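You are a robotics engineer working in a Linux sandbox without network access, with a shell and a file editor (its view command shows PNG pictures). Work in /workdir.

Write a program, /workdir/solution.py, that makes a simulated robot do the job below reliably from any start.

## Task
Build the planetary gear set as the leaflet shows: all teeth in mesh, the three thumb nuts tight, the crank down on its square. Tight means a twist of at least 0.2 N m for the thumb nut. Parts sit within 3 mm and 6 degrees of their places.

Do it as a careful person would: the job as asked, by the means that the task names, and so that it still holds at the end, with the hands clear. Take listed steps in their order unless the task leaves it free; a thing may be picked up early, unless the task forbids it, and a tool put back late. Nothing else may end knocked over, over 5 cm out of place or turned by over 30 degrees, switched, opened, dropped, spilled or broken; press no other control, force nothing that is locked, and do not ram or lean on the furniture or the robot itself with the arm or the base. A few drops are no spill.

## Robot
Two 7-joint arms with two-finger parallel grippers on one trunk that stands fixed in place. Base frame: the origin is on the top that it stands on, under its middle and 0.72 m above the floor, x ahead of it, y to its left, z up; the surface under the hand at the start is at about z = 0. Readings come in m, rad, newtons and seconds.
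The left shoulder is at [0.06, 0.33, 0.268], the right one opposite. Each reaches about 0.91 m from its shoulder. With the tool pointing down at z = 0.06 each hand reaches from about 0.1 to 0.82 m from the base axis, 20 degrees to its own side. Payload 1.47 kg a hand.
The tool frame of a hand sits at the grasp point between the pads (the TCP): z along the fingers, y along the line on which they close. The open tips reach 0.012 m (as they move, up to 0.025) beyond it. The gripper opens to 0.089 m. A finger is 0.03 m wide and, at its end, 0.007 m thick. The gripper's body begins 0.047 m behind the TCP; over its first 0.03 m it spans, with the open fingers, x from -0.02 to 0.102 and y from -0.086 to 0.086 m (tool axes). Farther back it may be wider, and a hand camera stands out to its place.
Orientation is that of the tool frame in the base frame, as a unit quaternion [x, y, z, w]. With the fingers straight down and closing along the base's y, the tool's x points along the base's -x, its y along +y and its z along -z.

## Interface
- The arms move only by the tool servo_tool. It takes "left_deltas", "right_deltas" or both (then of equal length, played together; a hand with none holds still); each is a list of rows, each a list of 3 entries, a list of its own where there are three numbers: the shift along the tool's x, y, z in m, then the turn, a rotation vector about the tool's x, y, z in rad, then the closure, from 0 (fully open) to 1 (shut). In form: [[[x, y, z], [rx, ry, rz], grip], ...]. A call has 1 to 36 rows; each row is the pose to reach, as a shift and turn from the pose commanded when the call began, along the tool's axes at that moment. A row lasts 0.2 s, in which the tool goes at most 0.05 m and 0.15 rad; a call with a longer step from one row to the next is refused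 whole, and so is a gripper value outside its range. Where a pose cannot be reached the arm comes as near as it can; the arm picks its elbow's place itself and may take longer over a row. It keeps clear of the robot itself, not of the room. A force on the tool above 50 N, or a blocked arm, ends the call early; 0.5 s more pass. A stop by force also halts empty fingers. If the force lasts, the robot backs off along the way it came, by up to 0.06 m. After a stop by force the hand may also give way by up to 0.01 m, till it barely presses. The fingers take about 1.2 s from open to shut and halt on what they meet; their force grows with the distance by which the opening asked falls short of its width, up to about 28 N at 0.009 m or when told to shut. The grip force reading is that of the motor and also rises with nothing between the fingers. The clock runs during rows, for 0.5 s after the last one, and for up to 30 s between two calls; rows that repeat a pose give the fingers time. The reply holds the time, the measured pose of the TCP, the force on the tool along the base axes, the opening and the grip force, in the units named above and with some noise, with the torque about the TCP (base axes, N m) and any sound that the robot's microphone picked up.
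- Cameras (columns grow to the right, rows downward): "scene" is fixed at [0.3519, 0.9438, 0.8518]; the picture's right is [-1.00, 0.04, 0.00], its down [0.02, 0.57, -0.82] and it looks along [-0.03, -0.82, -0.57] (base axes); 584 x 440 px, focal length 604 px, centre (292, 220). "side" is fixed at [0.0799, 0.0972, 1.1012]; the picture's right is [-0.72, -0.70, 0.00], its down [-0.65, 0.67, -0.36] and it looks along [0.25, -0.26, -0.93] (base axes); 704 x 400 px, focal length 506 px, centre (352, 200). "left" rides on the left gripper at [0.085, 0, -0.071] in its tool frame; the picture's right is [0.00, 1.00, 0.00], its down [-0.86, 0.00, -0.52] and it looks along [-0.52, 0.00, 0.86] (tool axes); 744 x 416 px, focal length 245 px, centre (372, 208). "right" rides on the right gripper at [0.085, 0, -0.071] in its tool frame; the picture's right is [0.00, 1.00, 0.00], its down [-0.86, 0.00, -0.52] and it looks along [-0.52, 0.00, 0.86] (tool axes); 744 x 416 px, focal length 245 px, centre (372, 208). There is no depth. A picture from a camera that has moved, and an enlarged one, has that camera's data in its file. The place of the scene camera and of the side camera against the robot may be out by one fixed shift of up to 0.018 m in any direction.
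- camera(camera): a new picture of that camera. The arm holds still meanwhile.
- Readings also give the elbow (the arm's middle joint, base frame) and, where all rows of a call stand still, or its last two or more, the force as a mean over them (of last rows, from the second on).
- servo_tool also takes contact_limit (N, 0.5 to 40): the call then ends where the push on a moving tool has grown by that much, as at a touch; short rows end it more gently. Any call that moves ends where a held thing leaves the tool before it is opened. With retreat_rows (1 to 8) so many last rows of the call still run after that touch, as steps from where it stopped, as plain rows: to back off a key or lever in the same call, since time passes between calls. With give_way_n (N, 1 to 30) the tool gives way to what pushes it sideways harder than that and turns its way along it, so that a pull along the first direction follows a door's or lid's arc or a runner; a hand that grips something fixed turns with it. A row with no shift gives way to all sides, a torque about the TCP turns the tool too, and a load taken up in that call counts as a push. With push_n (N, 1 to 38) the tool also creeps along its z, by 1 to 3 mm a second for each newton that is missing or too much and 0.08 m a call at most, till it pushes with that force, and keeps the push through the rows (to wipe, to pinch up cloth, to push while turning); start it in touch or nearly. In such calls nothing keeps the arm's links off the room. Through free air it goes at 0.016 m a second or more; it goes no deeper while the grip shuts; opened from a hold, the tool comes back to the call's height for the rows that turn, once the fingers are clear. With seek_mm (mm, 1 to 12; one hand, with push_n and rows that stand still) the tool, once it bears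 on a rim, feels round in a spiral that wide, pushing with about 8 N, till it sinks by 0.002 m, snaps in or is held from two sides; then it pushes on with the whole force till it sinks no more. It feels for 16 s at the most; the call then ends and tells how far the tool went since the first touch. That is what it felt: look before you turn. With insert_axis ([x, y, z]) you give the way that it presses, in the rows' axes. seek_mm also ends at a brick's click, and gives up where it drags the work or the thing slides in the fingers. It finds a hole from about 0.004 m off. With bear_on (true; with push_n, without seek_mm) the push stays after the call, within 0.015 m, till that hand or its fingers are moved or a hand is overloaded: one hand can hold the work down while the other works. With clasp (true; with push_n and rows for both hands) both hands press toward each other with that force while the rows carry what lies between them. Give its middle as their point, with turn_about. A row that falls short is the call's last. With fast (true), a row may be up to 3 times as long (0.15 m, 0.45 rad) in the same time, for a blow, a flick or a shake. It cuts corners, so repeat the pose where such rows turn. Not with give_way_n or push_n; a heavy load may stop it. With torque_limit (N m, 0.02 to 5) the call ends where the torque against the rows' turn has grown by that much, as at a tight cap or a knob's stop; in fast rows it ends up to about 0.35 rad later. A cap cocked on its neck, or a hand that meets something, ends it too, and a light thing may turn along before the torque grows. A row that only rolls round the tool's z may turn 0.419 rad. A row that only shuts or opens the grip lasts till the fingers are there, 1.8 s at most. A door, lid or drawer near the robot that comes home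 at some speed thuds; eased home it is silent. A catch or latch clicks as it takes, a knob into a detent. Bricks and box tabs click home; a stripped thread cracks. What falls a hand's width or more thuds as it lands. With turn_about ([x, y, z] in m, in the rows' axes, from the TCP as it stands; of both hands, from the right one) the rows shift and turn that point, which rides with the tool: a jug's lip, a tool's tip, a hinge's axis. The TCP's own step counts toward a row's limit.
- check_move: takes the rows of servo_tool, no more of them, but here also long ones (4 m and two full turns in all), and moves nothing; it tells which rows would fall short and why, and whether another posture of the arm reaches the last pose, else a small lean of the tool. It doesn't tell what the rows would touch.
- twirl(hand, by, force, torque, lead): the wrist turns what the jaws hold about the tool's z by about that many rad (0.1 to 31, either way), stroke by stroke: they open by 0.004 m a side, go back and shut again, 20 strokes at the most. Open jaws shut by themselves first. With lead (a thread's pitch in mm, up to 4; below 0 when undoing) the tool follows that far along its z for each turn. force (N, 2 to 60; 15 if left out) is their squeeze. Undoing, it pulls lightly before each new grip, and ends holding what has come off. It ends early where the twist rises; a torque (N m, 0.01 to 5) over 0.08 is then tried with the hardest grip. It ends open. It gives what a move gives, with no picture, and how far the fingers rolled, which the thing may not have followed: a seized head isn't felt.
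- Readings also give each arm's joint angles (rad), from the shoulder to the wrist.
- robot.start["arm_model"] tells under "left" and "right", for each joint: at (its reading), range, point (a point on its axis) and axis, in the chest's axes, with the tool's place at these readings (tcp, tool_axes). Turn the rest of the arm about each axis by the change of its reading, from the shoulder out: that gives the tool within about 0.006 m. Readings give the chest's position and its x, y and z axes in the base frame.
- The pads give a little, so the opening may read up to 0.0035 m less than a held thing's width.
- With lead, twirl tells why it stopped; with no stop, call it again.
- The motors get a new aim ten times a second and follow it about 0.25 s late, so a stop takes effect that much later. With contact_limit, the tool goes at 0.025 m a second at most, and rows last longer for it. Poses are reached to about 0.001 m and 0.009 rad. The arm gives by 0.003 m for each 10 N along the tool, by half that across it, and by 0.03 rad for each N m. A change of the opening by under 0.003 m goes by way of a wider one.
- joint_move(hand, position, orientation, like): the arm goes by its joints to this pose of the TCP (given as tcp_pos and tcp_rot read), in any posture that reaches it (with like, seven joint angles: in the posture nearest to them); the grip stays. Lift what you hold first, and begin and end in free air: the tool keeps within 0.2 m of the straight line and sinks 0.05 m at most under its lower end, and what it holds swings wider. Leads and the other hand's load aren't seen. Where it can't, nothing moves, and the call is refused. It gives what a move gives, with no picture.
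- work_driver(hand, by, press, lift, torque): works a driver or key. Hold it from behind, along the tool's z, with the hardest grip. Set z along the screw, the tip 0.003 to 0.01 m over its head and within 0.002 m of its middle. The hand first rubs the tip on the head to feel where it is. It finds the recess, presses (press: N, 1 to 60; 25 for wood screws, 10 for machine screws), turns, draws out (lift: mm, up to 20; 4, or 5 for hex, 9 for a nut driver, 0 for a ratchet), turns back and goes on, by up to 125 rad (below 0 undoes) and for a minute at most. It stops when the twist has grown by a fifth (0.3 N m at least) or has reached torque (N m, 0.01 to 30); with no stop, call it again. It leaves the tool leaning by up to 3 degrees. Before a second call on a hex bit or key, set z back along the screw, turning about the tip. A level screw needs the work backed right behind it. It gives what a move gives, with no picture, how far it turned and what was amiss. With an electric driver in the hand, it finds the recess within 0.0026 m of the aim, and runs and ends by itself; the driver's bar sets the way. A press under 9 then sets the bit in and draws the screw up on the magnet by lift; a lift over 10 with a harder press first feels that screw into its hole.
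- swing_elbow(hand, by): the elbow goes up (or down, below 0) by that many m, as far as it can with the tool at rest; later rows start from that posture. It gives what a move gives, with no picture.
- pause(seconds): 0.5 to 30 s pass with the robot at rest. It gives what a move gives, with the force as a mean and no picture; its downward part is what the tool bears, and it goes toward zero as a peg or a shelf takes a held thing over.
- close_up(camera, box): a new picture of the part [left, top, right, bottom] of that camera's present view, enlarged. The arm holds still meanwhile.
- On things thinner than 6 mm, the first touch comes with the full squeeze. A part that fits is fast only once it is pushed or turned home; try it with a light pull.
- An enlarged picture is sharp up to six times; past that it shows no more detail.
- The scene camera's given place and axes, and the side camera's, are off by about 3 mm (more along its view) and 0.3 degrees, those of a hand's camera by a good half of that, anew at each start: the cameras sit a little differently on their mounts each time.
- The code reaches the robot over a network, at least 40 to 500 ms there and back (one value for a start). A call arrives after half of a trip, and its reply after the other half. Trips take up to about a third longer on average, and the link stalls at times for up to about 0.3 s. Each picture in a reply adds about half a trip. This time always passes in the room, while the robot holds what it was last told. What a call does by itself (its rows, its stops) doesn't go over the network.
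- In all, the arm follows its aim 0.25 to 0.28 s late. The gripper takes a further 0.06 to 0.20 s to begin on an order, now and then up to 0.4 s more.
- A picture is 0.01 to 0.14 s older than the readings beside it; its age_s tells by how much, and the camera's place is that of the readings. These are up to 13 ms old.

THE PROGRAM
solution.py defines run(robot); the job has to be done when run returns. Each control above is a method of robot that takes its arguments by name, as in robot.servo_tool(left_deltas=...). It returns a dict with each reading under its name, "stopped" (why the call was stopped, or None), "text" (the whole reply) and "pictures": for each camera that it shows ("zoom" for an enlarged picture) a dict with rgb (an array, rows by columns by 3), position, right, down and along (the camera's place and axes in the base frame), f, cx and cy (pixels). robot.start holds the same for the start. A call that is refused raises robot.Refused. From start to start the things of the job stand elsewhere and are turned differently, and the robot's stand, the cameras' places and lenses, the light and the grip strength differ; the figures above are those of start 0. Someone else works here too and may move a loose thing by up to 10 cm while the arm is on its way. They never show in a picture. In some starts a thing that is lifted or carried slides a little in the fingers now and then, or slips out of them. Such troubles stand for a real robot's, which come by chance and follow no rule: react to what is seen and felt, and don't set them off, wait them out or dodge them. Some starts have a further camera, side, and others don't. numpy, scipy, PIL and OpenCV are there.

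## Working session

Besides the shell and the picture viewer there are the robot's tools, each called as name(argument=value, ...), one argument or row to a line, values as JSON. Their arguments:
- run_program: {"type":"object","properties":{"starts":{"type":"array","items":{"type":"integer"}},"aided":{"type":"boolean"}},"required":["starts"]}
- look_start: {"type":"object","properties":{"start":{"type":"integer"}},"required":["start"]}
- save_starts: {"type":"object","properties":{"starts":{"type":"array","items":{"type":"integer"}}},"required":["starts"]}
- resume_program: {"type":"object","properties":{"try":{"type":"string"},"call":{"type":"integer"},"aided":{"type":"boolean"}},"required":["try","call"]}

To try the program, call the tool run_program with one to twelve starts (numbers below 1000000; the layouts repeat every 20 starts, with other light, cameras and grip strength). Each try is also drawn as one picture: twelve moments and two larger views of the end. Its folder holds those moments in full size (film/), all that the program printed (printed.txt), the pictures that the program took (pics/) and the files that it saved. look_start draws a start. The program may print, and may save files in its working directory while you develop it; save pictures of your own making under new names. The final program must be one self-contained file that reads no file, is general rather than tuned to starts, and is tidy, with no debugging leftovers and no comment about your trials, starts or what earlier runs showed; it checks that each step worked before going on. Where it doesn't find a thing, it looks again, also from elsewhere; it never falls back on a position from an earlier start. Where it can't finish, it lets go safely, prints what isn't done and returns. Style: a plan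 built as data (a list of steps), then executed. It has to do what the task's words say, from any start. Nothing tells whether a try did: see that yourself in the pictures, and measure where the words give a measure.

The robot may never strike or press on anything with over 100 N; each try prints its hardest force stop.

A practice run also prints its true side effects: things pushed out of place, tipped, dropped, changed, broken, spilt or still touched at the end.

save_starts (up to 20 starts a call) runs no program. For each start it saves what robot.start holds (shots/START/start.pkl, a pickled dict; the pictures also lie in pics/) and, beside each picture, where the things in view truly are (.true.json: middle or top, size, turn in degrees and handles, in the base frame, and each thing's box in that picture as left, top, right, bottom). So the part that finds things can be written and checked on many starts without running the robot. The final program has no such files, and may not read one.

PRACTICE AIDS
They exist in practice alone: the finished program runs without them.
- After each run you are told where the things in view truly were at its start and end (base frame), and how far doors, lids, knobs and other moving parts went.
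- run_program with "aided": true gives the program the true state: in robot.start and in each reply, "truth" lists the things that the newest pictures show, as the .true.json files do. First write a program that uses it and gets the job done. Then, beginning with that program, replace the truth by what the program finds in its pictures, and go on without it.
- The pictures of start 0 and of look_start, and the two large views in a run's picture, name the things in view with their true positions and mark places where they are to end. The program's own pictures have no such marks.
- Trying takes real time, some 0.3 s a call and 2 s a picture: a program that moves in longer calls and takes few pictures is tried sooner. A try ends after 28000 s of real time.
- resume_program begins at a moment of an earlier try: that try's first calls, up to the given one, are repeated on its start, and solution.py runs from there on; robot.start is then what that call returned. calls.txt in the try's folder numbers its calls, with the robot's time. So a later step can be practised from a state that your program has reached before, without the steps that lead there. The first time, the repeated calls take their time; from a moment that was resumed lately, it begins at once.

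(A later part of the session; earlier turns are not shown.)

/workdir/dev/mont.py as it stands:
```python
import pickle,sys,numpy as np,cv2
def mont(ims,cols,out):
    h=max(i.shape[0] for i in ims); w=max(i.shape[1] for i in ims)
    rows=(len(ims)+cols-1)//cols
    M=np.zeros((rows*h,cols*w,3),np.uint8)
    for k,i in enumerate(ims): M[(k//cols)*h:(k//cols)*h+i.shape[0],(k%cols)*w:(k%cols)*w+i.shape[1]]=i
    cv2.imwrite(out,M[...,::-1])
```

```bash
cd /workdir; cat src/d_view.py src/f_hand.py
```

```text
# ---------------------------------------------------------------- pictures and model fitting

class View:
    """A picture with its camera. The mount is the camera's small offset from its stated place."""

    def __init__(self, picture, mount=None, blocks=()):
        self.rgb = picture["rgb"]
        self.f, self.centre = picture["f"], np.array([picture["cx"], picture["cy"]]) - 0.5
        axes = np.array([picture["right"], picture["down"], picture["along"]], float).T
        self.stated = pose(picture["position"], Rotation.from_matrix(axes).as_matrix())
        self.mount = np.zeros(6) if mount is None else mount
        self.blocks = list(blocks)
        self._tones = {}

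    @property
    def frame(self):
        return nudged(self.stated, self.mount)

    def project(self, points, frame=None):
        local = apply(inverse(self.frame if frame is None else frame), points)
        depth = np.maximum(local[..., 2], 1e-3)
        return self.centre + self.f * local[..., :2] / depth[..., None], depth

    def lift(self, pixels, z):
        """Where the rays through these pixels meet the level z."""
        frame = self.frame
        pixels = np.asarray(pixels, float)
        rays = np.concatenate([(pixels - self.centre) / self.f, np.ones(pixels.shape[:-1] + (1,))], -1)
        rays = rays @ frame[:3, :3].T
        return frame[:3, 3] + rays * ((z - frame[2, 3]) / np.minimum(rays[..., 2], -1e-3))[..., None]

    def inside(self, pixels, border=0):
        height, width = self.rgb.shape[:2]
        return (pixels >= border).all(-1) & (pixels[..., 0] < width - 1 - border) & (pixels[..., 1] < height - 1 - border)

    def blocked(self, points, others=(), margin=1.0 * MM):
        """Which points lie behind the fingers or behind the other (shape, pose) pairs."""
        hidden = np.zeros(len(points), bool)
        for shape, place in [*self.blocks, *others]:
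            back = inverse(place)
            hidden |= shape.hides(apply(back, points), apply(back, self.frame[:3, 3]), margin)
        return hidden

    def tones(self, blur):
        """Log brightness and two log colour ratios, weighted so that shadows count for little."""
        blur = round(blur * 2) / 2
        if blur not in self._tones:
            smooth = cv2.GaussianBlur(self.rgb.astype(np.float32), (0, 0), blur)
            r, g, b = np.moveaxis(np.sqrt(smooth + 8.0), -1, 0)
            self._tones[blur] = np.dstack([(r + g + b) / 3, 1.6 * (r - g), 1.2 * (b - g)]) / 10
        return self._tones[blur]


def sample(image, pixels):
    pixels = pixels.astype(np.float32)
    return cv2.remap(image, pixels[..., 0], pixels[..., 1], cv2.INTER_LINEAR, borderMode=cv2.BORDER_REPLICATE)


def visible_edges(view, shape, place, others=()):
    """The shape's edge samples that the view shows: points and tangents in the shape's frame."""
    eye = apply(inverse(place), view.frame[:3, 3])
    points, tangents = shape.edges(eye)
    keep = view.inside(view.project(apply(place, points))[0], 2)
    sight = (eye - points) / np.linalg.norm(eye - points, axis=1, keepdims=True)
    keep &= np.abs((sight * tangents).sum(1)) < 0.97
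    points, tangents = points[keep], tangents[keep]
    keep = ~shape.hides(points, eye, -0.12 * MM) & ~view.blocked(apply(place, points), others)
    return points[keep], tangents[keep]


def edge_profiles(view, points, tangents, reach, steps=10):
    """Contrast across the expected edges, up to reach to both sides. Points are in the base frame."""
    pixels, depth = view.project(points)
    along = view.project(points + 0.2 * MM * tangents)[0] - pixels
    along /= np.linalg.norm(along, axis=1, keepdims=True) + 1e-12
    normals = np.c_[-along[:, 1], along[:, 0]]
    pitch = np.maximum(reach * view.f / depth / steps, 0.35)
    gap = max(1.0, float(np.median(pitch)))
    image = view.tones(max(0.8, 0.7 * gap))
    grid = pixels[:, None] + (pitch[:, None] * np.arange(-steps, steps + 1))[..., None] * normals[:, None]
    change = sum(sample(image, grid + gap * (normals + k * along)[:, None])
                 - sample(image, grid + gap * (k * along - normals)[:, None]) for k in (-1.2, 0, 1.2)) / 3
    return pixels, normals, depth, pitch, np.linalg.norm(change, axis=-1) * view.inside(grid, 1)


def match_edges(view, points, tangents, reach):
    """For each expected edge point the likeliest edge in the picture: pixel, normal, m a pixel, weight."""
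    pixels, normals, depth, pitch, contrast = edge_profiles(view, points, tangents, reach)
    steps = contrast.shape[1] // 2
    middle = contrast[:, 1:-1]
    peaks = (middle >= contrast[:, :-2]) & (middle > contrast[:, 2:])
    merit = peaks * middle / (middle + 0.25) * np.exp(-0.5 * (np.arange(1 - steps, steps) / (0.7 * steps)) ** 2)
    best, each = merit.argmax(1) + 1, np.arange(len(points))
    before, top, after = (contrast[each, best + k] for k in (-1, 0, 1))
    offset = best - steps + np.clip(0.5 * (before - after) / np.minimum(before - 2 * top + after, -1e-9), -0.5, 0.5)
    weight = (merit.max(1) > 0) * np.clip((top - 0.02) / 0.12, 0, 1)
    return pixels + (offset * pitch)[:, None] * normals, normals, depth / view.f, weight


@dataclass
class Fit:
    """Fitted values, the share of the expected edges that were found there, and how many were in view."""
    values: np.ndarray
    support: float
    count: int
    spread: np.ndarray


def fit_edges(scene, sigma, reaches, start=None):
    """Fits parameters so that model edges lie on picture edges.

    scene(values) lists (view, camera frame, shape, pose, other bodies); sigma is each value's prior spread.
    """
    sigma = np.array(sigma, float)
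    values = np.zeros(len(sigma)) if start is None else np.array(start, float)
    support, count, spread = 0.0, 0, sigma
    for reach in np.array(reaches) * MM:
        matches = []
        for view, frame, shape, place, others in scene(values):
            points, tangents = visible_edges(view, shape, place, others)
            seen = inverse(frame) @ place
            found = match_edges(view, apply(view.frame @ seen, points), tangents @ (view.frame @ seen)[:3, :3].T,
                                reach) if len(points) else None
            matches.append((points, found))
        count = sum(len(points) for points, _ in matches)
        if count < 12:
            return Fit(values, 0.0, count, sigma)

        def misses(trial):
            return np.concatenate([((view.project(apply(place, points), frame)[0] - found[0]) * found[1]).sum(1) * found[2]
                                   for (view, frame, _, place, _), (points, found) in zip(scene(trial), matches) if found])

        weight = np.concatenate([found[3] for _, found in matches if found])
        grain = np.concatenate([found[2] for _, found in matches if found])
        noise = np.maximum(0.22 * reach, 0.4 * grain)
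        miss = misses(values)
        slope = np.stack([(misses(values + 1e-3 * step) - miss) / 1e-3 for step in np.diag(sigma)], 1)
        step = np.zeros(len(sigma))
        for _ in range(5):
            trust = weight / (1 + ((miss + slope @ step) / noise) ** 2) ** 1.5 / (3 * noise) ** 2
            normal = slope.T @ (slope * trust[:, None]) + np.eye(len(sigma))
            step = -np.linalg.solve(normal, slope.T @ (trust * miss) + values / sigma)
        values = values + step * sigma
        spread = np.sqrt(np.diag(np.linalg.inv(normal))) * sigma
        close = np.abs(miss + slope @ step) < np.maximum(0.4 * MM, 0.9 * grain)
        support = float(np.mean(close * np.minimum(1, 3 * weight)))
    return Fit(values, support, count, spread)


# ---------------------------------------------------------------- the hands
# A hand's pose is its tool frame turned so that z points up: the camera then sits at -x, the jaws close along y.

FLIP = pose(rotation=np.diag([-1.0, 1.0, -1.0]))
CAMERA = FLIP @ pose([0.085, 0, -0.070], np.array([[0, 1, 0], [-0.855, 0, -0.518], [-0.518, 0, 0.855]]).T)
FULL_OPENING = 0.089
ROW_SHIFT, ROW_TURN, MOST_ROWS = 0.047, 0.142, 36
NEAREST, FARTHEST = 0.235, 0.72
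WRIST_MARGIN = 0.4


def tip_depth(opening):
    """How far the finger tips reach below the TCP: the jaws swing on parallel links."""
    return float(np.sqrt(0.055 ** 2 - (opening / 2 - 0.009) ** 2) - 0.0296)


def finger_shape(opening):
    """What of the gripper can come between the camera and the work."""
    shape, face, tip = Shape(3), opening / 2 / MM - 0.5, -tip_depth(opening) / MM - 1
    for side in (-1, 1):
        def slab(half, thick):
            return box(-half, half, *sorted((side * face, side * (face + thick))))
        shape.solid(slab(9.5, 8), slab(16, 9), tip, tip + 13)
        shape.solid(slab(16, 11), slab(17, 17), tip + 13, tip + 45)
        shape.solid(slab(19, 25), box(-22, 22, *sorted((side * 10, side * 72))), tip + 42, 80)
    return shape.solid(box(-23, 23, -55, 55), box(-40, 40, -55, 55), 42, 150)


def hand_balls(opening):
    """Spheres (x, y, z, radius) that cover the fingers, the gripper, the camera and the wrist."""
    tip, face, balls = -tip_depth(opening), opening / 2, []
    for side in (-1, 1):
        balls += [(x, side * (face + 0.004), tip + 0.004, 0.004) for x in (-0.008, 0, 0.008)]
        balls += [(x, side * (face + 0.006), tip + z, 0.006) for x in (-0.01, 0, 0.01) for z in (0.016, 0.028)]
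        balls += [(x, side * (face + 0.013), tip + 0.05, 0.013) for x in (-0.006, 0.006)]
        balls += [(0, side * (face / 2 + 0.04), 0.062, 0.018), (0, side * 0.03, 0.1, 0.038)]
    balls += [(-0.085, 0, 0.075, 0.024), (-0.062, 0, 0.11, 0.016)]
    balls += [(0, 0, z, 0.047) for z in (0.13, 0.17, 0.21, 0.25, 0.29)]
    return np.array(balls)


class Hand:
    """One arm with its gripper and camera."""

    def __init__(self, robot, name):
        self.robot, self.name = robot, name
        self.shoulder = np.array(robot.start["arm_model"][name]["point"][0][:2]) + robot.start["chest position"][:2]
        self.side = 1 if name == "left" else -1
        self.mount = np.zeros(6)
        self.closure = 0.0
        self.reply = robot.start

    def reading(self, name):
        return self.reply[f"{self.name}_{name}"]

    @property
    def now(self):
        return pose(self.reading("tcp_pos"), Rotation.from_quat(self.reading("tcp_rot")).as_matrix()) @ FLIP

    @property
    def opening(self):
        return self.reading("opening")

    def polar(self, place):
        """Reach and bearing from the shoulder, height, and the wrist's roll, which must stay inside (0, TAU)."""
        out = place[:2, 3] - self.shoulder
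        bearing = np.arctan2(out[1], out[0])
        return np.array([length(out), bearing, place[2, 3], (yaw_of(place) - bearing) % TAU])

    def upright(self, polar):
        reach, bearing, z, roll = polar
        return pose(np.r_[self.shoulder, z] + reach * heading(bearing), yaw=roll + bearing)

    def reaches(self, place):
        reach, _, _, roll = self.polar(place)
        return NEAREST <= reach <= FARTHEST and WRIST_MARGIN <= roll <= TAU - WRIST_MARGIN

    def rows_to(self, places):
        back = inverse(self.now @ FLIP)
        steps = [back @ place @ FLIP for place in places]
        return [[step[:3, 3].tolist(), turn_vector(step[:3, :3]).tolist(), self.closure] for step in steps]

    def servo(self, rows, **options):
        self.reply = self.robot.servo_tool(**{f"{self.name}_deltas": rows}, **options)
        return self.reply["stopped"]

    def line_to(self, goal, step=ROW_SHIFT, swivel=ROW_TURN, start=None):
        start = self.now if start is None else start
        change = inverse(start) @ goal
        motion = np.r_[change[:3, 3], turn_vector(change[:3, :3])]
        n = int(np.ceil(max(1, length(motion[:3]) / step, length(motion[3:]) / swivel)))
        return [nudged(start, motion * k / n) for k in range(1, n + 1)]

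    def follow(self, places, **options):
        """Runs through the poses; returns why it stopped, or None."""
        while places:
            places = [step for a, b in zip([self.now, *places], places) for step in self.line_to(b, 0.049, 0.148, a)]
            some, places = places[:MOST_ROWS], places[MOST_ROWS:]
            stopped = self.servo(self.rows_to(some), **options)
            if stopped:
                return stopped
            miss = inverse(self.now) @ some[-1]
            if length(miss[:3, 3]) > 0.012 or length(turn_vector(miss[:3, :3])) > 0.05:
                return "fell short"
        return None

    def go(self, goal, step=ROW_SHIFT, **options):
        return self.follow(self.line_to(goal, step), **options)

    def set_opening(self, opening):
        self.closure = float(np.clip(1 - opening / FULL_OPENING, 0, 1))
        return self.servo([[[0, 0, 0], [0, 0, 0], self.closure]])

    def swing(self, polars, start, goal):
        """Poses along straight lines in polar coordinates; the hand's lean goes over evenly."""
        fine = np.vstack([polars[0], *(np.linspace(a, b, 60)[1:] for a, b in zip(polars, polars[1:]))])
        spots = np.c_[fine[:, 0] * np.cos(fine[:, 1]), fine[:, 0] * np.sin(fine[:, 1]), fine[:, 2]]
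        leans = [turn_vector((inverse(self.upright(self.polar(end))) @ end)[:3, :3]) for end in (start, goal)]
        twist = np.hypot(np.diff(fine[:, 1] + fine[:, 3]), length(leans[1] - leans[0]) / len(fine))
        cost = np.maximum(np.linalg.norm(np.diff(spots, axis=0), axis=1) / ROW_SHIFT, twist / ROW_TURN)
        total = np.r_[0, np.cumsum(cost + 1e-9)]
        marks = np.interp(np.linspace(0, total[-1], int(np.ceil(1.06 * total[-1])) + 1)[1:], total, np.arange(len(fine)))
        places = []
        for mark in marks:
            polar = [np.interp(mark, np.arange(len(fine)), column) for column in fine.T]
            lean = leans[0] + (leans[1] - leans[0]) * mark / (len(fine) - 1)
            places.append(self.upright(polar) @ pose(rotation=turn(lean)))
        return places

    def routes(self, goal, height):
        """Ways to the goal at no less than that height: direct, drawn in towards the shoulder, or higher up."""
        start = self.now
        a, b = self.polar(start), self.polar(goal)
        wrist = np.pi + self.side * self.reading("joint angles")[6]
        a[3] = wrist + wrap(a[3] - wrist)
        for extra in (0.0, 0.08, 0.2):
            first, last = (shifted(end, UP * max(0.0, height + extra - end[2, 3])) for end in (start, goal))
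            a[2], b[2] = first[2, 3], last[2, 3]
            rise = self.line_to(first) if first[2, 3] > start[2, 3] + MM else []
            sink = self.line_to(goal, start=last) if last[2, 3] > goal[2, 3] + MM else []
            yield rise + self.swing([a, b], start, goal) + sink
            for reach in (0.5, 0.4, 0.3):
                if reach < max(a[0], b[0]):
                    drawn = [np.r_[min(reach, end[0]), end[1:]] for end in (a, b)]
                    yield rise + self.swing([a, *drawn, b], start, goal) + sink

    def look(self, points=None):
        """A picture of the whole view, or enlarged around these points."""
        if points is None:
            picture = self.robot.camera(camera=self.name)["pictures"][self.name]
        else:
            whole = self.robot.start["pictures"][self.name]
            size = np.array(whole["rgb"].shape[1::-1], float)
            pixels = np.clip(View(whole).project(points, self.now @ CAMERA)[0], 0, size)
            low, high = pixels.min(0) - 5, pixels.max(0) + 5
            half = size * np.clip(((high - low) / size).max(), 1 / 6, 0.99) / 2
            middle = np.clip((low + high) / 2, half, size - half)
            window = [round(float(edge), 1) for edge in (*(middle - half), *(middle + half))]
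            picture = self.robot.close_up(camera=self.name, box=window)["pictures"]["zoom"]
        return View(picture, self.mount, [(finger_shape(self.opening), self.now)])
```

```bash
cd /workdir; cat dev/vis.py dev/e5.py dev/geo.py; cat lay.py | head -50
```

```text
import sys,glob,pickle,json; sys.path.insert(0,'/workdir/dev')
from mont import mont
def load_src(*names):
    g={}
    import types; m=types.ModuleType('solm'); sys.modules['solm']=m
    src=''.join(open(f).read() for f in sorted(glob.glob('/workdir/src/*.py')) if not names or f.split('/')[-1][0] in names)
    open('/tmp/solm.py','w').write(src)
    exec(compile(src,'/tmp/solm.py','exec'),m.__dict__); return m.__dict__
import numpy as np, cv2
np.set_printoptions(precision=3,suppress=True,linewidth=170)
def overlay(G,view,items,scale=1,crop=True,gain=0.8,size=None):
    im=(255*(view.rgb/255.)**gain).astype(np.uint8); allp=[]
    for it in items:
        shape,place=it[:2]; others=it[2] if len(it)>2 else ()
        p,t=G['visible_edges'](view,shape,place,others)
        allp.append(view.project(G['apply'](place,p))[0])
    uv=np.vstack(allp); x0=y0=0
    if crop and len(uv):
        x0,y0=np.maximum(uv.min(0)-15,0).astype(int); x1,y1=(uv.max(0)+15).astype(int); im=im[y0:y1,x0:x1]
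    if size: scale=min(size[0]/im.shape[1],size[1]/im.shape[0])
    im=cv2.resize(im,None,fx=scale,fy=scale,interpolation=cv2.INTER_CUBIC)
    for u in uv: cv2.circle(im,tuple((((u-[x0,y0])+0.5)*scale*16-8).astype(int)),14,(255,0,255),-1,cv2.LINE_AA,4)
    return im[::-1,::-1]
import pickle
np.set_printoptions(precision=2, suppress=True, linewidth=160)
def run(robot):
    L,R=Hand(robot,'left'),Hand(robot,'right')
    data=[]; log=open('log.txt','w')
    def travel(H,goal,h=0.15):
        st=H.follow(next(H.routes(goal,h)))
        print(H.name,goal[:3,3],st,H.reading('joint angles'),H.reply['clock'],file=log,flush=True)
    def shot(H,tag,pts):
        v=H.look(pts); data.append(dict(tag=tag,hand=H.name,now=H.now,opening=H.opening,pic=dict(rgb=v.rgb,f=v.f,cx=v.centre[0]+.5,cy=v.centre[1]+.5,position=v.stated[:3,3],right=v.stated[:3,0],down=v.stated[:3,1],along=v.stated[:3,2])))
        pickle.dump(data,open('data.pkl','wb'))
    def park(H):
        travel(H,H.upright([0.33,H.side*1.3,0.38,np.pi-H.side*1.0]),0.35)
        q=H.reading('joint angles')
        try:
            if H.side>0: H.reply=robot.swing_elbow(hand=H.name,by=0.2)
            else:
                H.reply=robot.joint_move(hand=H.name,position=H.reading('tcp_pos'),orientation=H.reading('tcp_rot'),like=[-1.3,-.8,0,2.1,0,1.6,q[6]])
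            print('  reset',H.reading('joint angles'),H.now[:3,3],H.reply['clock'],H.reply['stopped'],file=log,flush=True)
        except robot.Refused as e: print('  refused',e,file=log,flush=True)
    park(R)
    for y in (.25,-.12):
        travel(L,pose([.37,y,.35],yaw=np.pi/2),.35); shot(L,'survey',None)
    park(L)
    for y in (-.44,-.18,.1):
        travel(R,pose([.37,y,.35],yaw=-np.pi/2),.35); shot(R,'survey',None)
from vis import *
G=load_src('a','b','d','f'); globals().update({k:v for k,v in G.items() if not k.startswith('__')})
def teeth(s,d):
    tooth=[(d['root']-0.5,-d['w0']),(d['rm'],-d['wm']),(d['tip'],-d['wt']),(d['tip'],d['wt']),(d['rm'],d['wm']),(d['root']-0.5,d['w0'])]
    for k in range(12): s.prism(spun(tooth,k*TAU/12),0,d['h'],sides=(0,1,2,3,4),uprights=(2,3))
    return s
B={}
B['bush']=(dict(rf=11.25,hf=2.5,r=7,zc=33.5,rt=5.7,h=36,rb=3.4),lambda d:Shape(1.0).lathe([(d['rf'],0),(d['rf'],d['hf'])]).lathe([(d['r'],d['hf']),(d['r'],d['zc']),(d['rt'],d['h'])]).circle(d['rb'],d['h']))
gd=dict(root=19,w0=1.7,rm=22.5,wm=2.2,tip=27.6,wt=.75,h=17,hh=18,rh=14,zh=32)
B['planet']=(dict(gd,rb=7.5),lambda d:teeth(Shape(1.4),d).lathe([(d['root'],0),(d['root'],d['hh'])]).lathe([(d['rh'],d['hh']),(d['rh'],d['zh'])]).circle(d['rb'],d['zh']))
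B['sun']=(dict(gd,rs=11,zs=50,sq=6,top=66),lambda d:teeth(Shape(1.4),d).lathe([(d['root'],0),(d['root'],d['hh'])]).lathe([(d['rh'],d['hh']),(d['rh'],d['zh'])]).lathe([(d['rs'],d['zh']),(d['rs'],d['zs'])]).prism(box(-d['sq'],d['sq'],-d['sq'],d['sq']),d['zs'],d['top']))
B['nut']=(dict(rc=9.5,zc=8,r=12.7,h=22,rb=3.2),lambda d:Shape(1.0).lathe([(d['rc'],0),(d['rc'],d['zc'])]).lathe([(d['r'],d['zc']),(d['r'],d['h'])]).circle(d['rb'],d['h']))
def ring(d):
    s=Shape(2.5).circle(d['ro'],0).circle(d['ro'],d['h']).circle(d['root'],d['h'])
    c,n=np.cos(TAU/72),np.sin(TAU/72)
    for k in range(36):
        s.prism(spun([(d['root'],d['w0']),(d['tip'],d['wt']),(d['tip'],-d['wt']),(d['root'],-d['w0'])],k*TAU/36),0,d['ht'],sides=(0,1,2),uprights=(1,2))
        w=spun([(d['root']*c,-d['root']*n),(d['ro']*c,-d['ro']*n),(d['ro']*c,d['ro']*n),(d['root']*c,d['root']*n)],k*TAU/36); s.solid(w*1.001,w*1.001,0,d['h'])
    return s
B['ring']=(dict(ro=85.5,root=77,tip=68.5,w0=3.2,wt=1.1,h=24,ht=23),ring)
def bridge(d):
    s=Shape(1.4).lathe([(d['rh'],0),(d['rh'],d['h'])]).circle(d['rb'],d['h'])
    for k in range(3):
        at=d['R']*heading(k*TAU/3)[:2]
        s.prism(spun(box(15,44,-d['w'],d['w']),k*TAU/3),0,d['t'],sides=(0,2),uprights=()).lathe([(d['re'],0),(d['re'],d['t'])],at).circle(d['rk'],d['t'],at)
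    return s
B['bridge']=(dict(rh=18.5,h=16,rb=11.7,R=48,w=9,t=6,re=10.5,rk=3.5),bridge)
B['crank']=(dict(rh=13,h=28,w=6.5,z0=20,z1=27.5,end=48,xk=41,rk=6.5,zk=46,rkt=4.5,top=50,xw=-26,rw=9,zw0=20,zw1=35),lambda d:Shape(1.2).lathe([(d['rh'],0),(d['rh'],d['h'])]).prism(box(d['xw'],d['end'],-d['w'],d['w']),d['z0'],d['z1'],sides=(0,1,2),uprights=(1,2)).lathe([(d['rk'],d['z1']),(d['rk'],d['zk']),(d['rkt'],d['top'])],np.array([d['xk'],0])).lathe([(d['rw'],d['zw0']),(d['rw'],d['zw1'])],np.array([d['xw'],0])))
def plate(d):
    s=Shape(4).prism(box(-d['a'],d['a'],-d['a'],d['a']),0,d['t'],uprights=()); s.spacing=1.5
    s.lathe([(d['r'],d['t']),(d['r'],d['zc'])])
    for k in range(3): s.lathe([(d['r'],d['t']),(d['r'],d['zs'])],d['R']*heading(k*TAU/3)[:2])
    for k in range(4): s.circle(d['rs'],d['t'],spun([d['s'],d['s']],k*TAU/4))
    return s
B['plate']=(dict(a=95,t=10,r=3,zc=40,zs=68,R=48,s=86,rs=4),plate)
def dimfit(items,dims,mounts,reaches=(3,2,1.4,1,.7,.5,.5),fixed=(),fixmount=False):
    # items: list of dict(kind,pose(x,y,yaw),views[(View,mountkey)])
    keys=[(k,n) for k in dims for n in dims[k] if (k,n) not in fixed and n not in fixed]; mk=list(mounts)
    for reach in reaches:
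        N=len(keys)+3*len(items)+6*len(mk); H=np.zeros((N,N)); g=np.zeros(N); rep=[]
        sh={k:B[k][1](dims[k]) for k in dims}
        dsh={(k,n):B[k][1]({**dims[k],n:dims[k][n]+1e-4}) for k,n in keys}
        for i,it in enumerate(items):
            x,y,a=it['pose']; P=pose([x,y,0],yaw=a); s=sh[it['kind']]
            for v,m in it['views']:
                v.mount=mounts[m]; eye=apply(inverse(P),v.frame[:3,3]); ap,at=s.edges(eye)
                vp,vt=visible_edges(v,s,P)
                if len(vp)<10: continue
                from scipy.spatial import cKDTree
                idx=cKDTree(np.c_[ap,at*1e-3]).query(np.c_[vp,vt*1e-3])[1]
                px,nr,gr,w=match_edges(v,apply(P,vp),vt@P[:3,:3].T,reach*MM)
                f=lambda pts,P_,fr:((v.project(apply(P_,pts),fr)[0]-px)*nr).sum(1)*gr/MM
                r=f(vp,P,v.frame); J=np.zeros((len(r),N))
                for j,kn in enumerate(keys):
                    if kn[0]==it['kind']:
                        p2=dsh[kn].edges(eye)[0]
                        if len(p2)==len(ap): J[:,j]=(f(p2[idx],P,v.frame)-r)/1e-4
                o=len(keys)+3*i
                for j,dd in enumerate(([1e-6,0,0],[0,1e-6,0],[0,0,1e-6/0.03])):
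                    J[:,o+j]=(f(vp,pose([x+dd[0],y+dd[1],0],yaw=a+dd[2]),v.frame)-r)/1e-3
                o=len(keys)+3*len(items)+6*mk.index(m)
                if not fixmount:
                  for j in range(6):
                    dd=np.zeros(6); dd[j]=1e-6 if j<3 else 1e-5
                    J[:,o+j]=(f(vp,P,nudged(v.stated,mounts[m]+dd))-r)/1e-3
                ns=np.maximum(.22*reach,.4*gr/MM); W=w/(1+(r/ns)**2)**1.5/ns**2*(reach*.22)**2
                H+=J.T@(J*W[:,None]); g+=J.T@(W*r); rep.append((it['kind'],round(float(np.mean((abs(r)<.4)*np.minimum(1,3*w))),2)))
        st=-1.3*np.linalg.solve(H+np.eye(N)*0.3,g)
        for j,(k,n) in enumerate(keys): dims[k][n]+=st[j]
        for i,it in enumerate(items): o=len(keys)+3*i; it['pose']=np.array(it['pose'])+st[o:o+3]*[1e-3,1e-3,1e-3/0.03]
        for i,m in enumerate(mk): o=len(keys)+3*len(items)+6*i; mounts[m]=mounts[m]+st[o:o+6]*([1e-3]*3+[1e-2]*3)
    print(rep)
    for k in dims: print(k,{n:round(float(x),2) for n,x in dims[k].items()})
    for m in mounts: print(m,mounts[m]*1000)
    for it in items: print(it['kind'],it['pose'][:2]*1000,np.degrees(it['pose'][2]))
def show(items,dims,out,n=2,cols=4,size=(380,380)):
    ims=[]
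    for it in items:
        x,y,a=it['pose']
        for v,m in it['views'][:n]: ims.append(overlay(G,v,[(B[it['kind']][1](dims[it['kind']]),pose([x,y,0],yaw=a))],size=size))
    mont(ims,cols,out)
import json,glob,pickle,numpy as np,cv2,collections
allt={}
for s in range(20):
    T={}
    for f in glob.glob(f'shots/{s}/pics/*.true.json'):
        for t in json.load(open(f))['things']:
            T[(t['name'],tuple(t['centre']))]=t
    allt[s]=list(T.values())
    st=pickle.load(open(f'shots/{s}/start.pkl','rb'))
    c=collections.Counter(t['name'] for t in allt[s])
    print(s,dict(c),st['left_tcp_pos'],st['right_tcp_pos'],st['chest position'])
    print('   ',[(t['name'][:6],t['centre'],t['yaw'],t['size']) for t in allt[s] if t['name'] in('gear set leaflet',)], st['pictures']['left']['f'],st['pictures']['right']['f'],st['pictures']['scene']['position'],st['pictures']['scene']['f'])
col={'flanged bush':(0,150,200),'sun gear':(0,220,255),'planet gear':(255,80,0),'ring gear':(0,0,0),'gear bridge':(160,160,160),'crank':(0,0,255),'thumb nut':(60,60,60)}
W,H=400,260
im=np.full((H*5,W*4,3),255,np.uint8)
S=250
for s in range(20):
    ox,oy=(s%4)*W,(s//4)*H
    P=lambda x,y:(int(ox+W/2-y*S),int(oy+H-30-x*S))
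    cv2.rectangle(im,(ox,oy),(ox+W,oy+H),(0,0,0),1)
    cv2.putText(im,str(s),(ox+5,oy+20),0,0.6,(0,0,0),1)
    for y in(0.33,-0.33): cv2.circle(im,P(0.06,y),16,(0,150,0),1)
    cv2.circle(im,P(0,0),10,(0,150,0),1)
    for t in allt[s]:
        c=col.get(t['name'],(255,0,255))
        if t['name'] in col and t['name']!='crank': cv2.circle(im,P(*t['centre'][:2]),int(t['size'][0]/2*S),c,-1 if t['name']!='ring gear' else 2)
        else:
            a=np.radians(t['yaw']);R=np.array([[np.cos(a),-np.sin(a)],[np.sin(a),np.cos(a)]])
            pts=[P(*(np.array(t['centre'][:2])+R@np.array([sx*t['size'][0]/2,sy*t['size'][1]/2]))) for sx,sy in((1,1),(1,-1),(-1,-1),(-1,1))]
            cv2.polylines(im,[np.array(pts)],True,c,1)
cv2.imwrite('pics/lay.png',im)
for n in col:
    P=np.array([t['centre'] for s in allt for t in allt[s] if t['name']==n]);print(n,P.min(0),P.max(0),set(tuple(t['size']) for s in allt for t in allt[s] if t['name']==n))
```

```bash
cd /workdir; cat dev/mont.py; python3 -c "
import sys; sys.path.insert(0,'dev')
from vis import *
d=pickle.load(open('runs/008_start20/data.pkl','rb'))
mont([x['pic']['rgb'][::-1,::-1] for x in d],2,'pics/s20.png')
d=pickle.load(open('runs/008_start33/data.pkl','rb'))
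mont([x['pic']['rgb'][::-1,::-1] for x in d],2,'pics/s33.png')
"; ls runs runs/008_start20; cat runs/008_start20/log.txt; cat shots/0/pics/000_scene.true.json | head -c 2500
```

```text
import pickle,sys,numpy as np,cv2
def mont(ims,cols,out):
    h=max(i.shape[0] for i in ims); w=max(i.shape[1] for i in ims)
    rows=(len(ims)+cols-1)//cols
    M=np.zeros((rows*h,cols*w,3),np.uint8)
    for k,i in enumerate(ims): M[(k//cols)*h:(k//cols)*h+i.shape[0],(k%cols)*w:(k%cols)*w+i.shape[1]]=i
    cv2.imwrite(out,M[...,::-1])
runs:
002_start8
003_start8
004_start8
005_start8
006_start8
007_start8
008_start20
008_start21
008_start23
008_start24
008_start26
008_start27
008_start30
008_start33
008_start35
008_start38

runs/008_start20:
calls.txt
data.pkl
film
film.png
log.txt
pics
printed.txt
solution.py
right [ 0.15 -0.65  0.38] None [-1.007, -0.494, -0.206, 2.059, -0.096, 1.562, -0.888] 5.5
  reset [-1.009, -0.492, -0.204, 2.058, -0.098, 1.564, -0.885] [ 0.15 -0.65  0.38] 6.5 None
left [0.37 0.25 0.35] None [0.271, -0.538, -0.012, 2.189, -0.003, 1.487, -1.304] 9.6
left [ 0.37 -0.12  0.35] None [0.627, 0.278, 0.426, 1.372, -0.113, 1.52, -0.527] 12.5
left [0.15 0.65 0.38] None [-0.534, -0.572, -0.518, 2.039, -0.276, 1.611, -0.703] 19.3
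  reset [-0.648, -0.541, -0.447, 2.04, -0.229, 1.595, -0.747] [0.15 0.65 0.38] 20.5 None
right [ 0.37 -0.44  0.35] None [-0.375, -0.508, 0.026, 2.164, 0.009, 1.485, -1.925] 24.0
right [ 0.37 -0.18  0.35] None [-0.19, -0.524, 0.478, 2.107, 0.232, 1.504, -1.354] 26.6
right [0.37 0.1  0.35] None [0.159, 0.305, 0.965, 1.443, -0.248, 1.522, -0.456] 29.2
{"time_s": 0.0, "things": [{"name": "flanged bush", "centre": [0.315, 0.0, 0.018], "size": [0.023, 0.023, 0.036], "yaw": -146.0, "tilt": 0, "foot_top_z": [0.0, 0.036], "box": [285, 280, 296, 299]}, {"name": "flanged bush", "centre": [0.267, 0.155, 0.018], "size": [0.023, 0.023, 0.036], "yaw": 23.0, "tilt": 0, "foot_top_z": [0.0, 0.036], "box": [313, 334, 326, 355]}, {"name": "flanged bush", "centre": [0.284, 0.046, 0.018], "size": [0.023, 0.023, 0.036], "yaw": 19.0, "tilt": 0, "foot_top_z": [0.0, 0.036], "box": [301, 295, 313, 314]}, {"name": "flanged bush", "centre": [0.13, -0.012, 0.018], "size": [0.023, 0.023, 0.036], "yaw": 174.0, "tilt": 0, "foot_top_z": [0.0, 0.036], "box": [373, 274, 384, 292]}, {"name": "sun gear", "centre": [0.581, -0.516, 0.033], "size": [0.055, 0.055, 0.066], "yaw": -31.0, "tilt": 0, "foot_top_z": [0.0, 0.066], "box": [177, 151, 195, 178]}, {"name": "planet gear", "centre": [0.135, -0.089, 0.016], "size": [0.055, 0.055, 0.032], "yaw": 38.0, "tilt": 0, "foot_top_z": [0.0, 0.032], "box": [358, 251, 384, 274]}, {"name": "planet gear", "centre": [0.414, -0.49, 0.016], "size": [0.055, 0.055, 0.032], "yaw": 174.0, "tilt": 0, "foot_top_z": [0.0, 0.032], "box": [238, 164, 258, 182]}, {"name": "planet gear", "centre": [0.34, -0.41, 0.016], "size": [0.055, 0.055, 0.032], "yaw": -79.0, "tilt": 0, "foot_top_z": [0.0, 0.032], "box": [265, 178, 286, 197]}, {"name": "ring gear", "centre": [0.445, 0.065, 0.012], "size":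 [0.174, 0.171, 0.024], "yaw": -87.0, "tilt": 0, "foot_top_z": [0.0, 0.024], "box": [181, 281, 270, 352]}, {"name": "gear bridge", "centre": [0.455, -0.35, 0.008], "size": [0.105, 0.094, 0.016], "yaw": -65.0, "tilt": 0, "foot_top_z": [0.0, 0.016], "box": [213, 190, 254, 212]}, {"name": "crank", "centre": [0.264, -0.507, 0.025], "size": [0.083, 0.027, 0.05], "yaw": -95.0, "tilt": 0, "foot_top_z": [0.0, 0.05], "box": [297, 150, 307, 175]}, {"name": "thumb nut", "centre": [0.212, -0.063, 0.011], "size": [0.026, 0.026, 0.022], "yaw": -12.0, "tilt": 0, "foot_top_z": [0.0, 0.022], "box": [332, 263, 344, 277]}, {"name": "thumb nut", "centre": [0.533, -0.109, 0.011], "size": [0.026, 0.026, 0.022], "yaw": -12.0, "tilt": 0, "foot_top_z": [0.0, 0.022], "box": [184, 254, 196, 268]}, {"name": "thumb nut", "centre": [0.345, -0.305, 0.011], "size": [0.026, 0.026, 0.022], "yaw": 81.0, "tilt": 0, "foot_top_z": [0.0, 0.022], "box": [269, 204, 279, 216]}, {"name": "gear set leaflet", "centre": [0.665, -0.14, 0.133], "size": [0.42, 0.193, 0.265], "y
```

View /workdir/pics/s20.png

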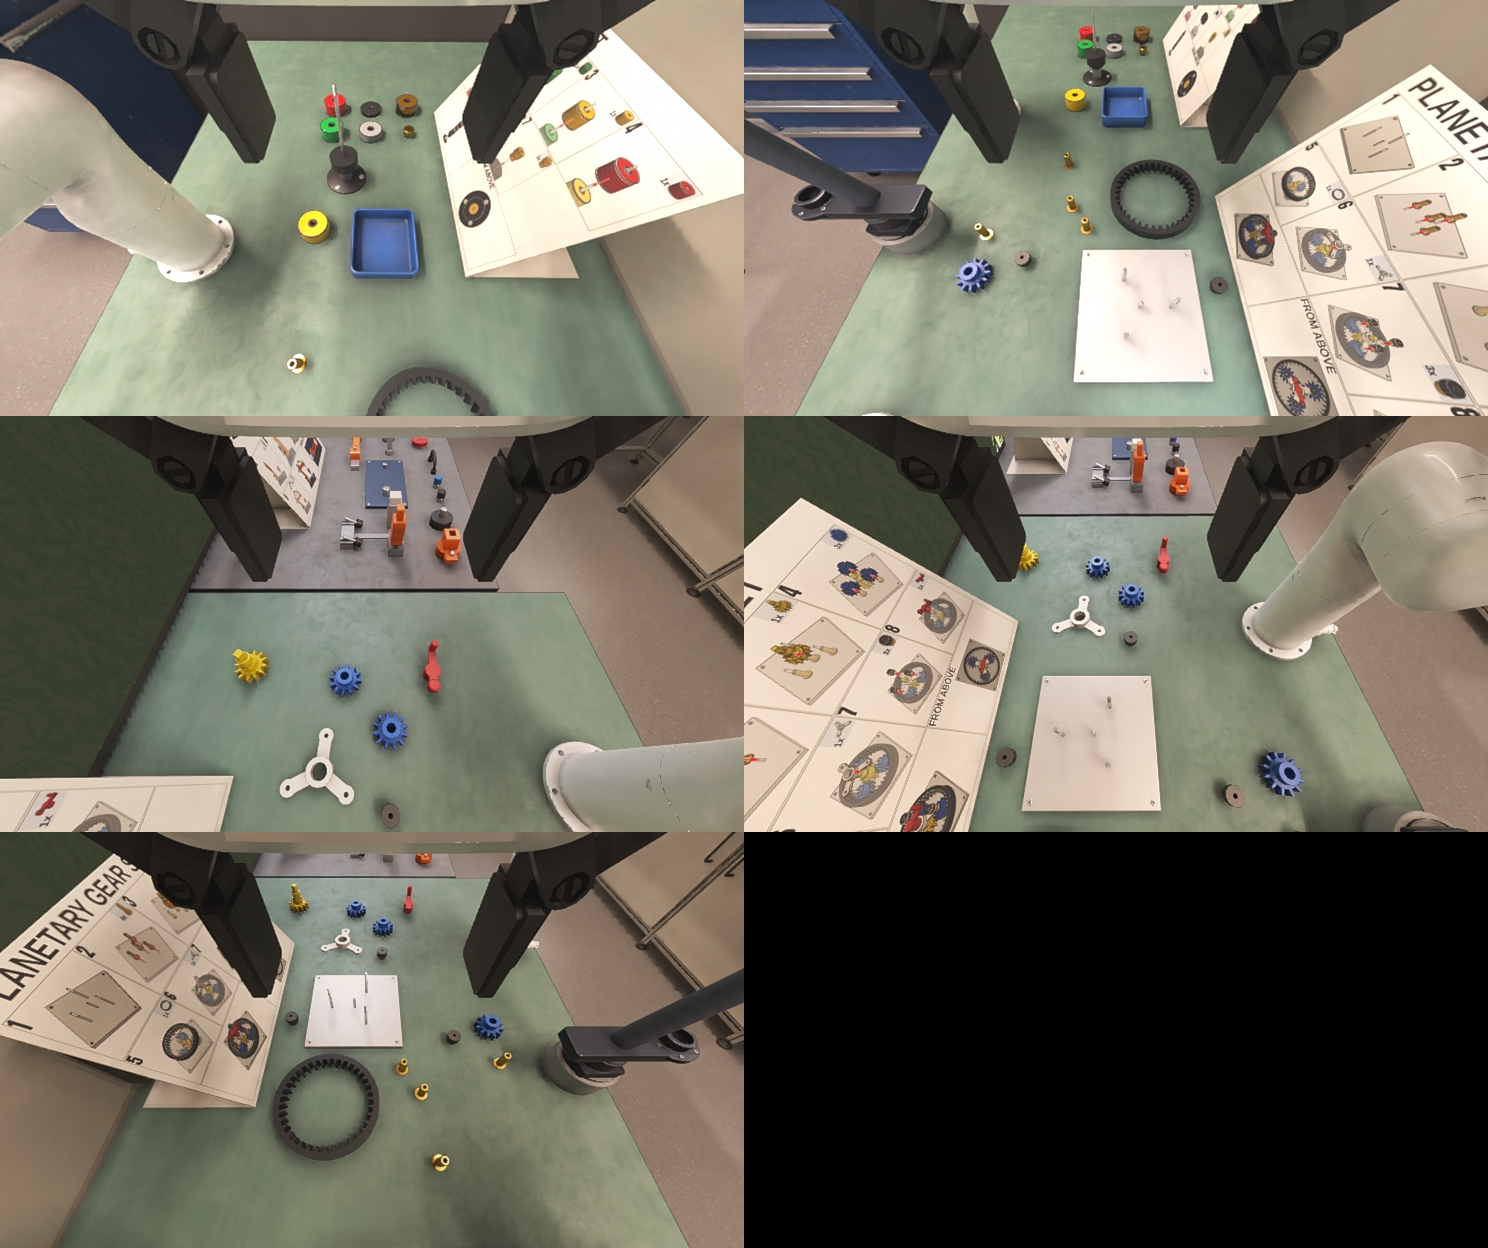

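View /workdir/pics/lay.png

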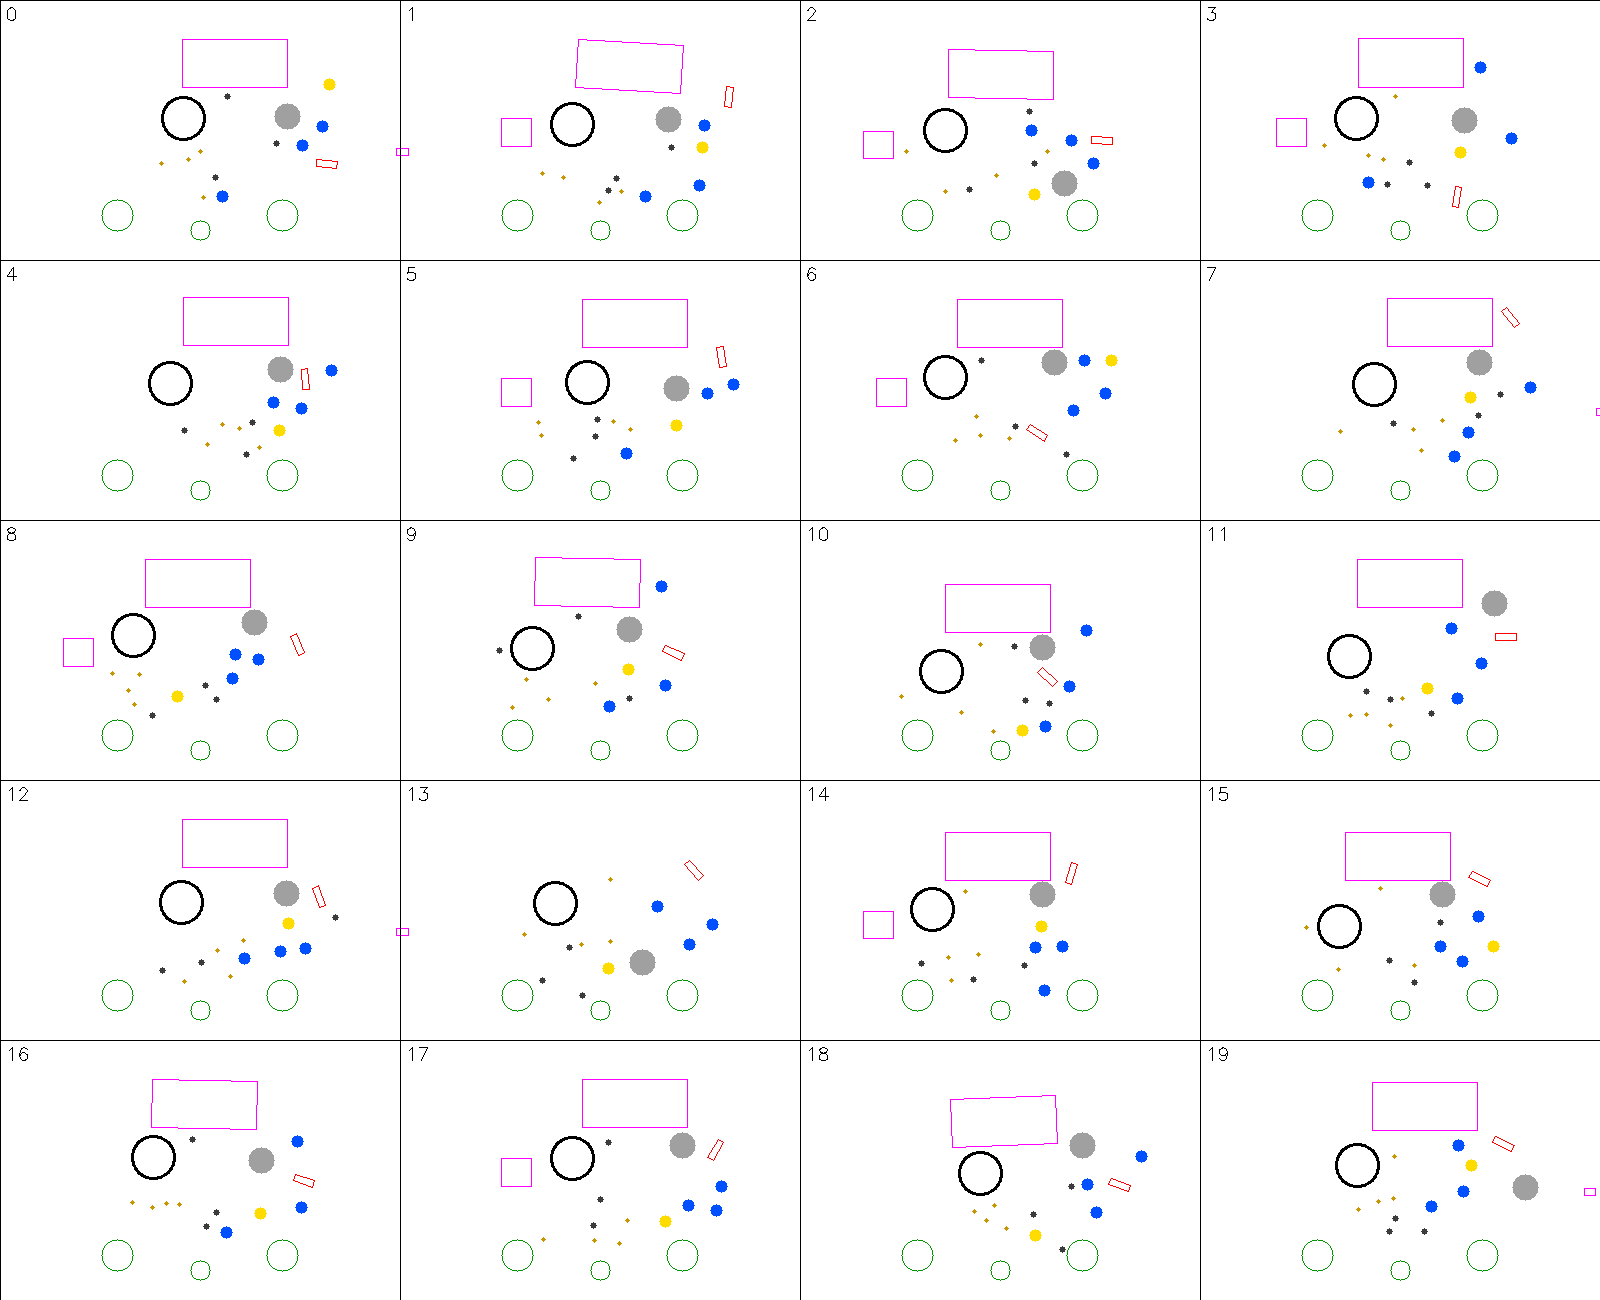

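```bash
cd /workdir; python3 -c "
import sys; sys.path.insert(0,'dev')
from vis import *
ims=[]
for s in (21,23,24,26,27,30,33,35,38):
    d=pickle.load(open(f'runs/008_start{s}/data.pkl','rb'))
    ims+= [cv2.resize(d[k]['pic']['rgb'][::-1,::-1],None,fx=.62,fy=.62,interpolation=cv2.INTER_AREA) for k in (1,3)]
mont(ims,4,'pics/s33.png')
"
```

```text
(no output)
```

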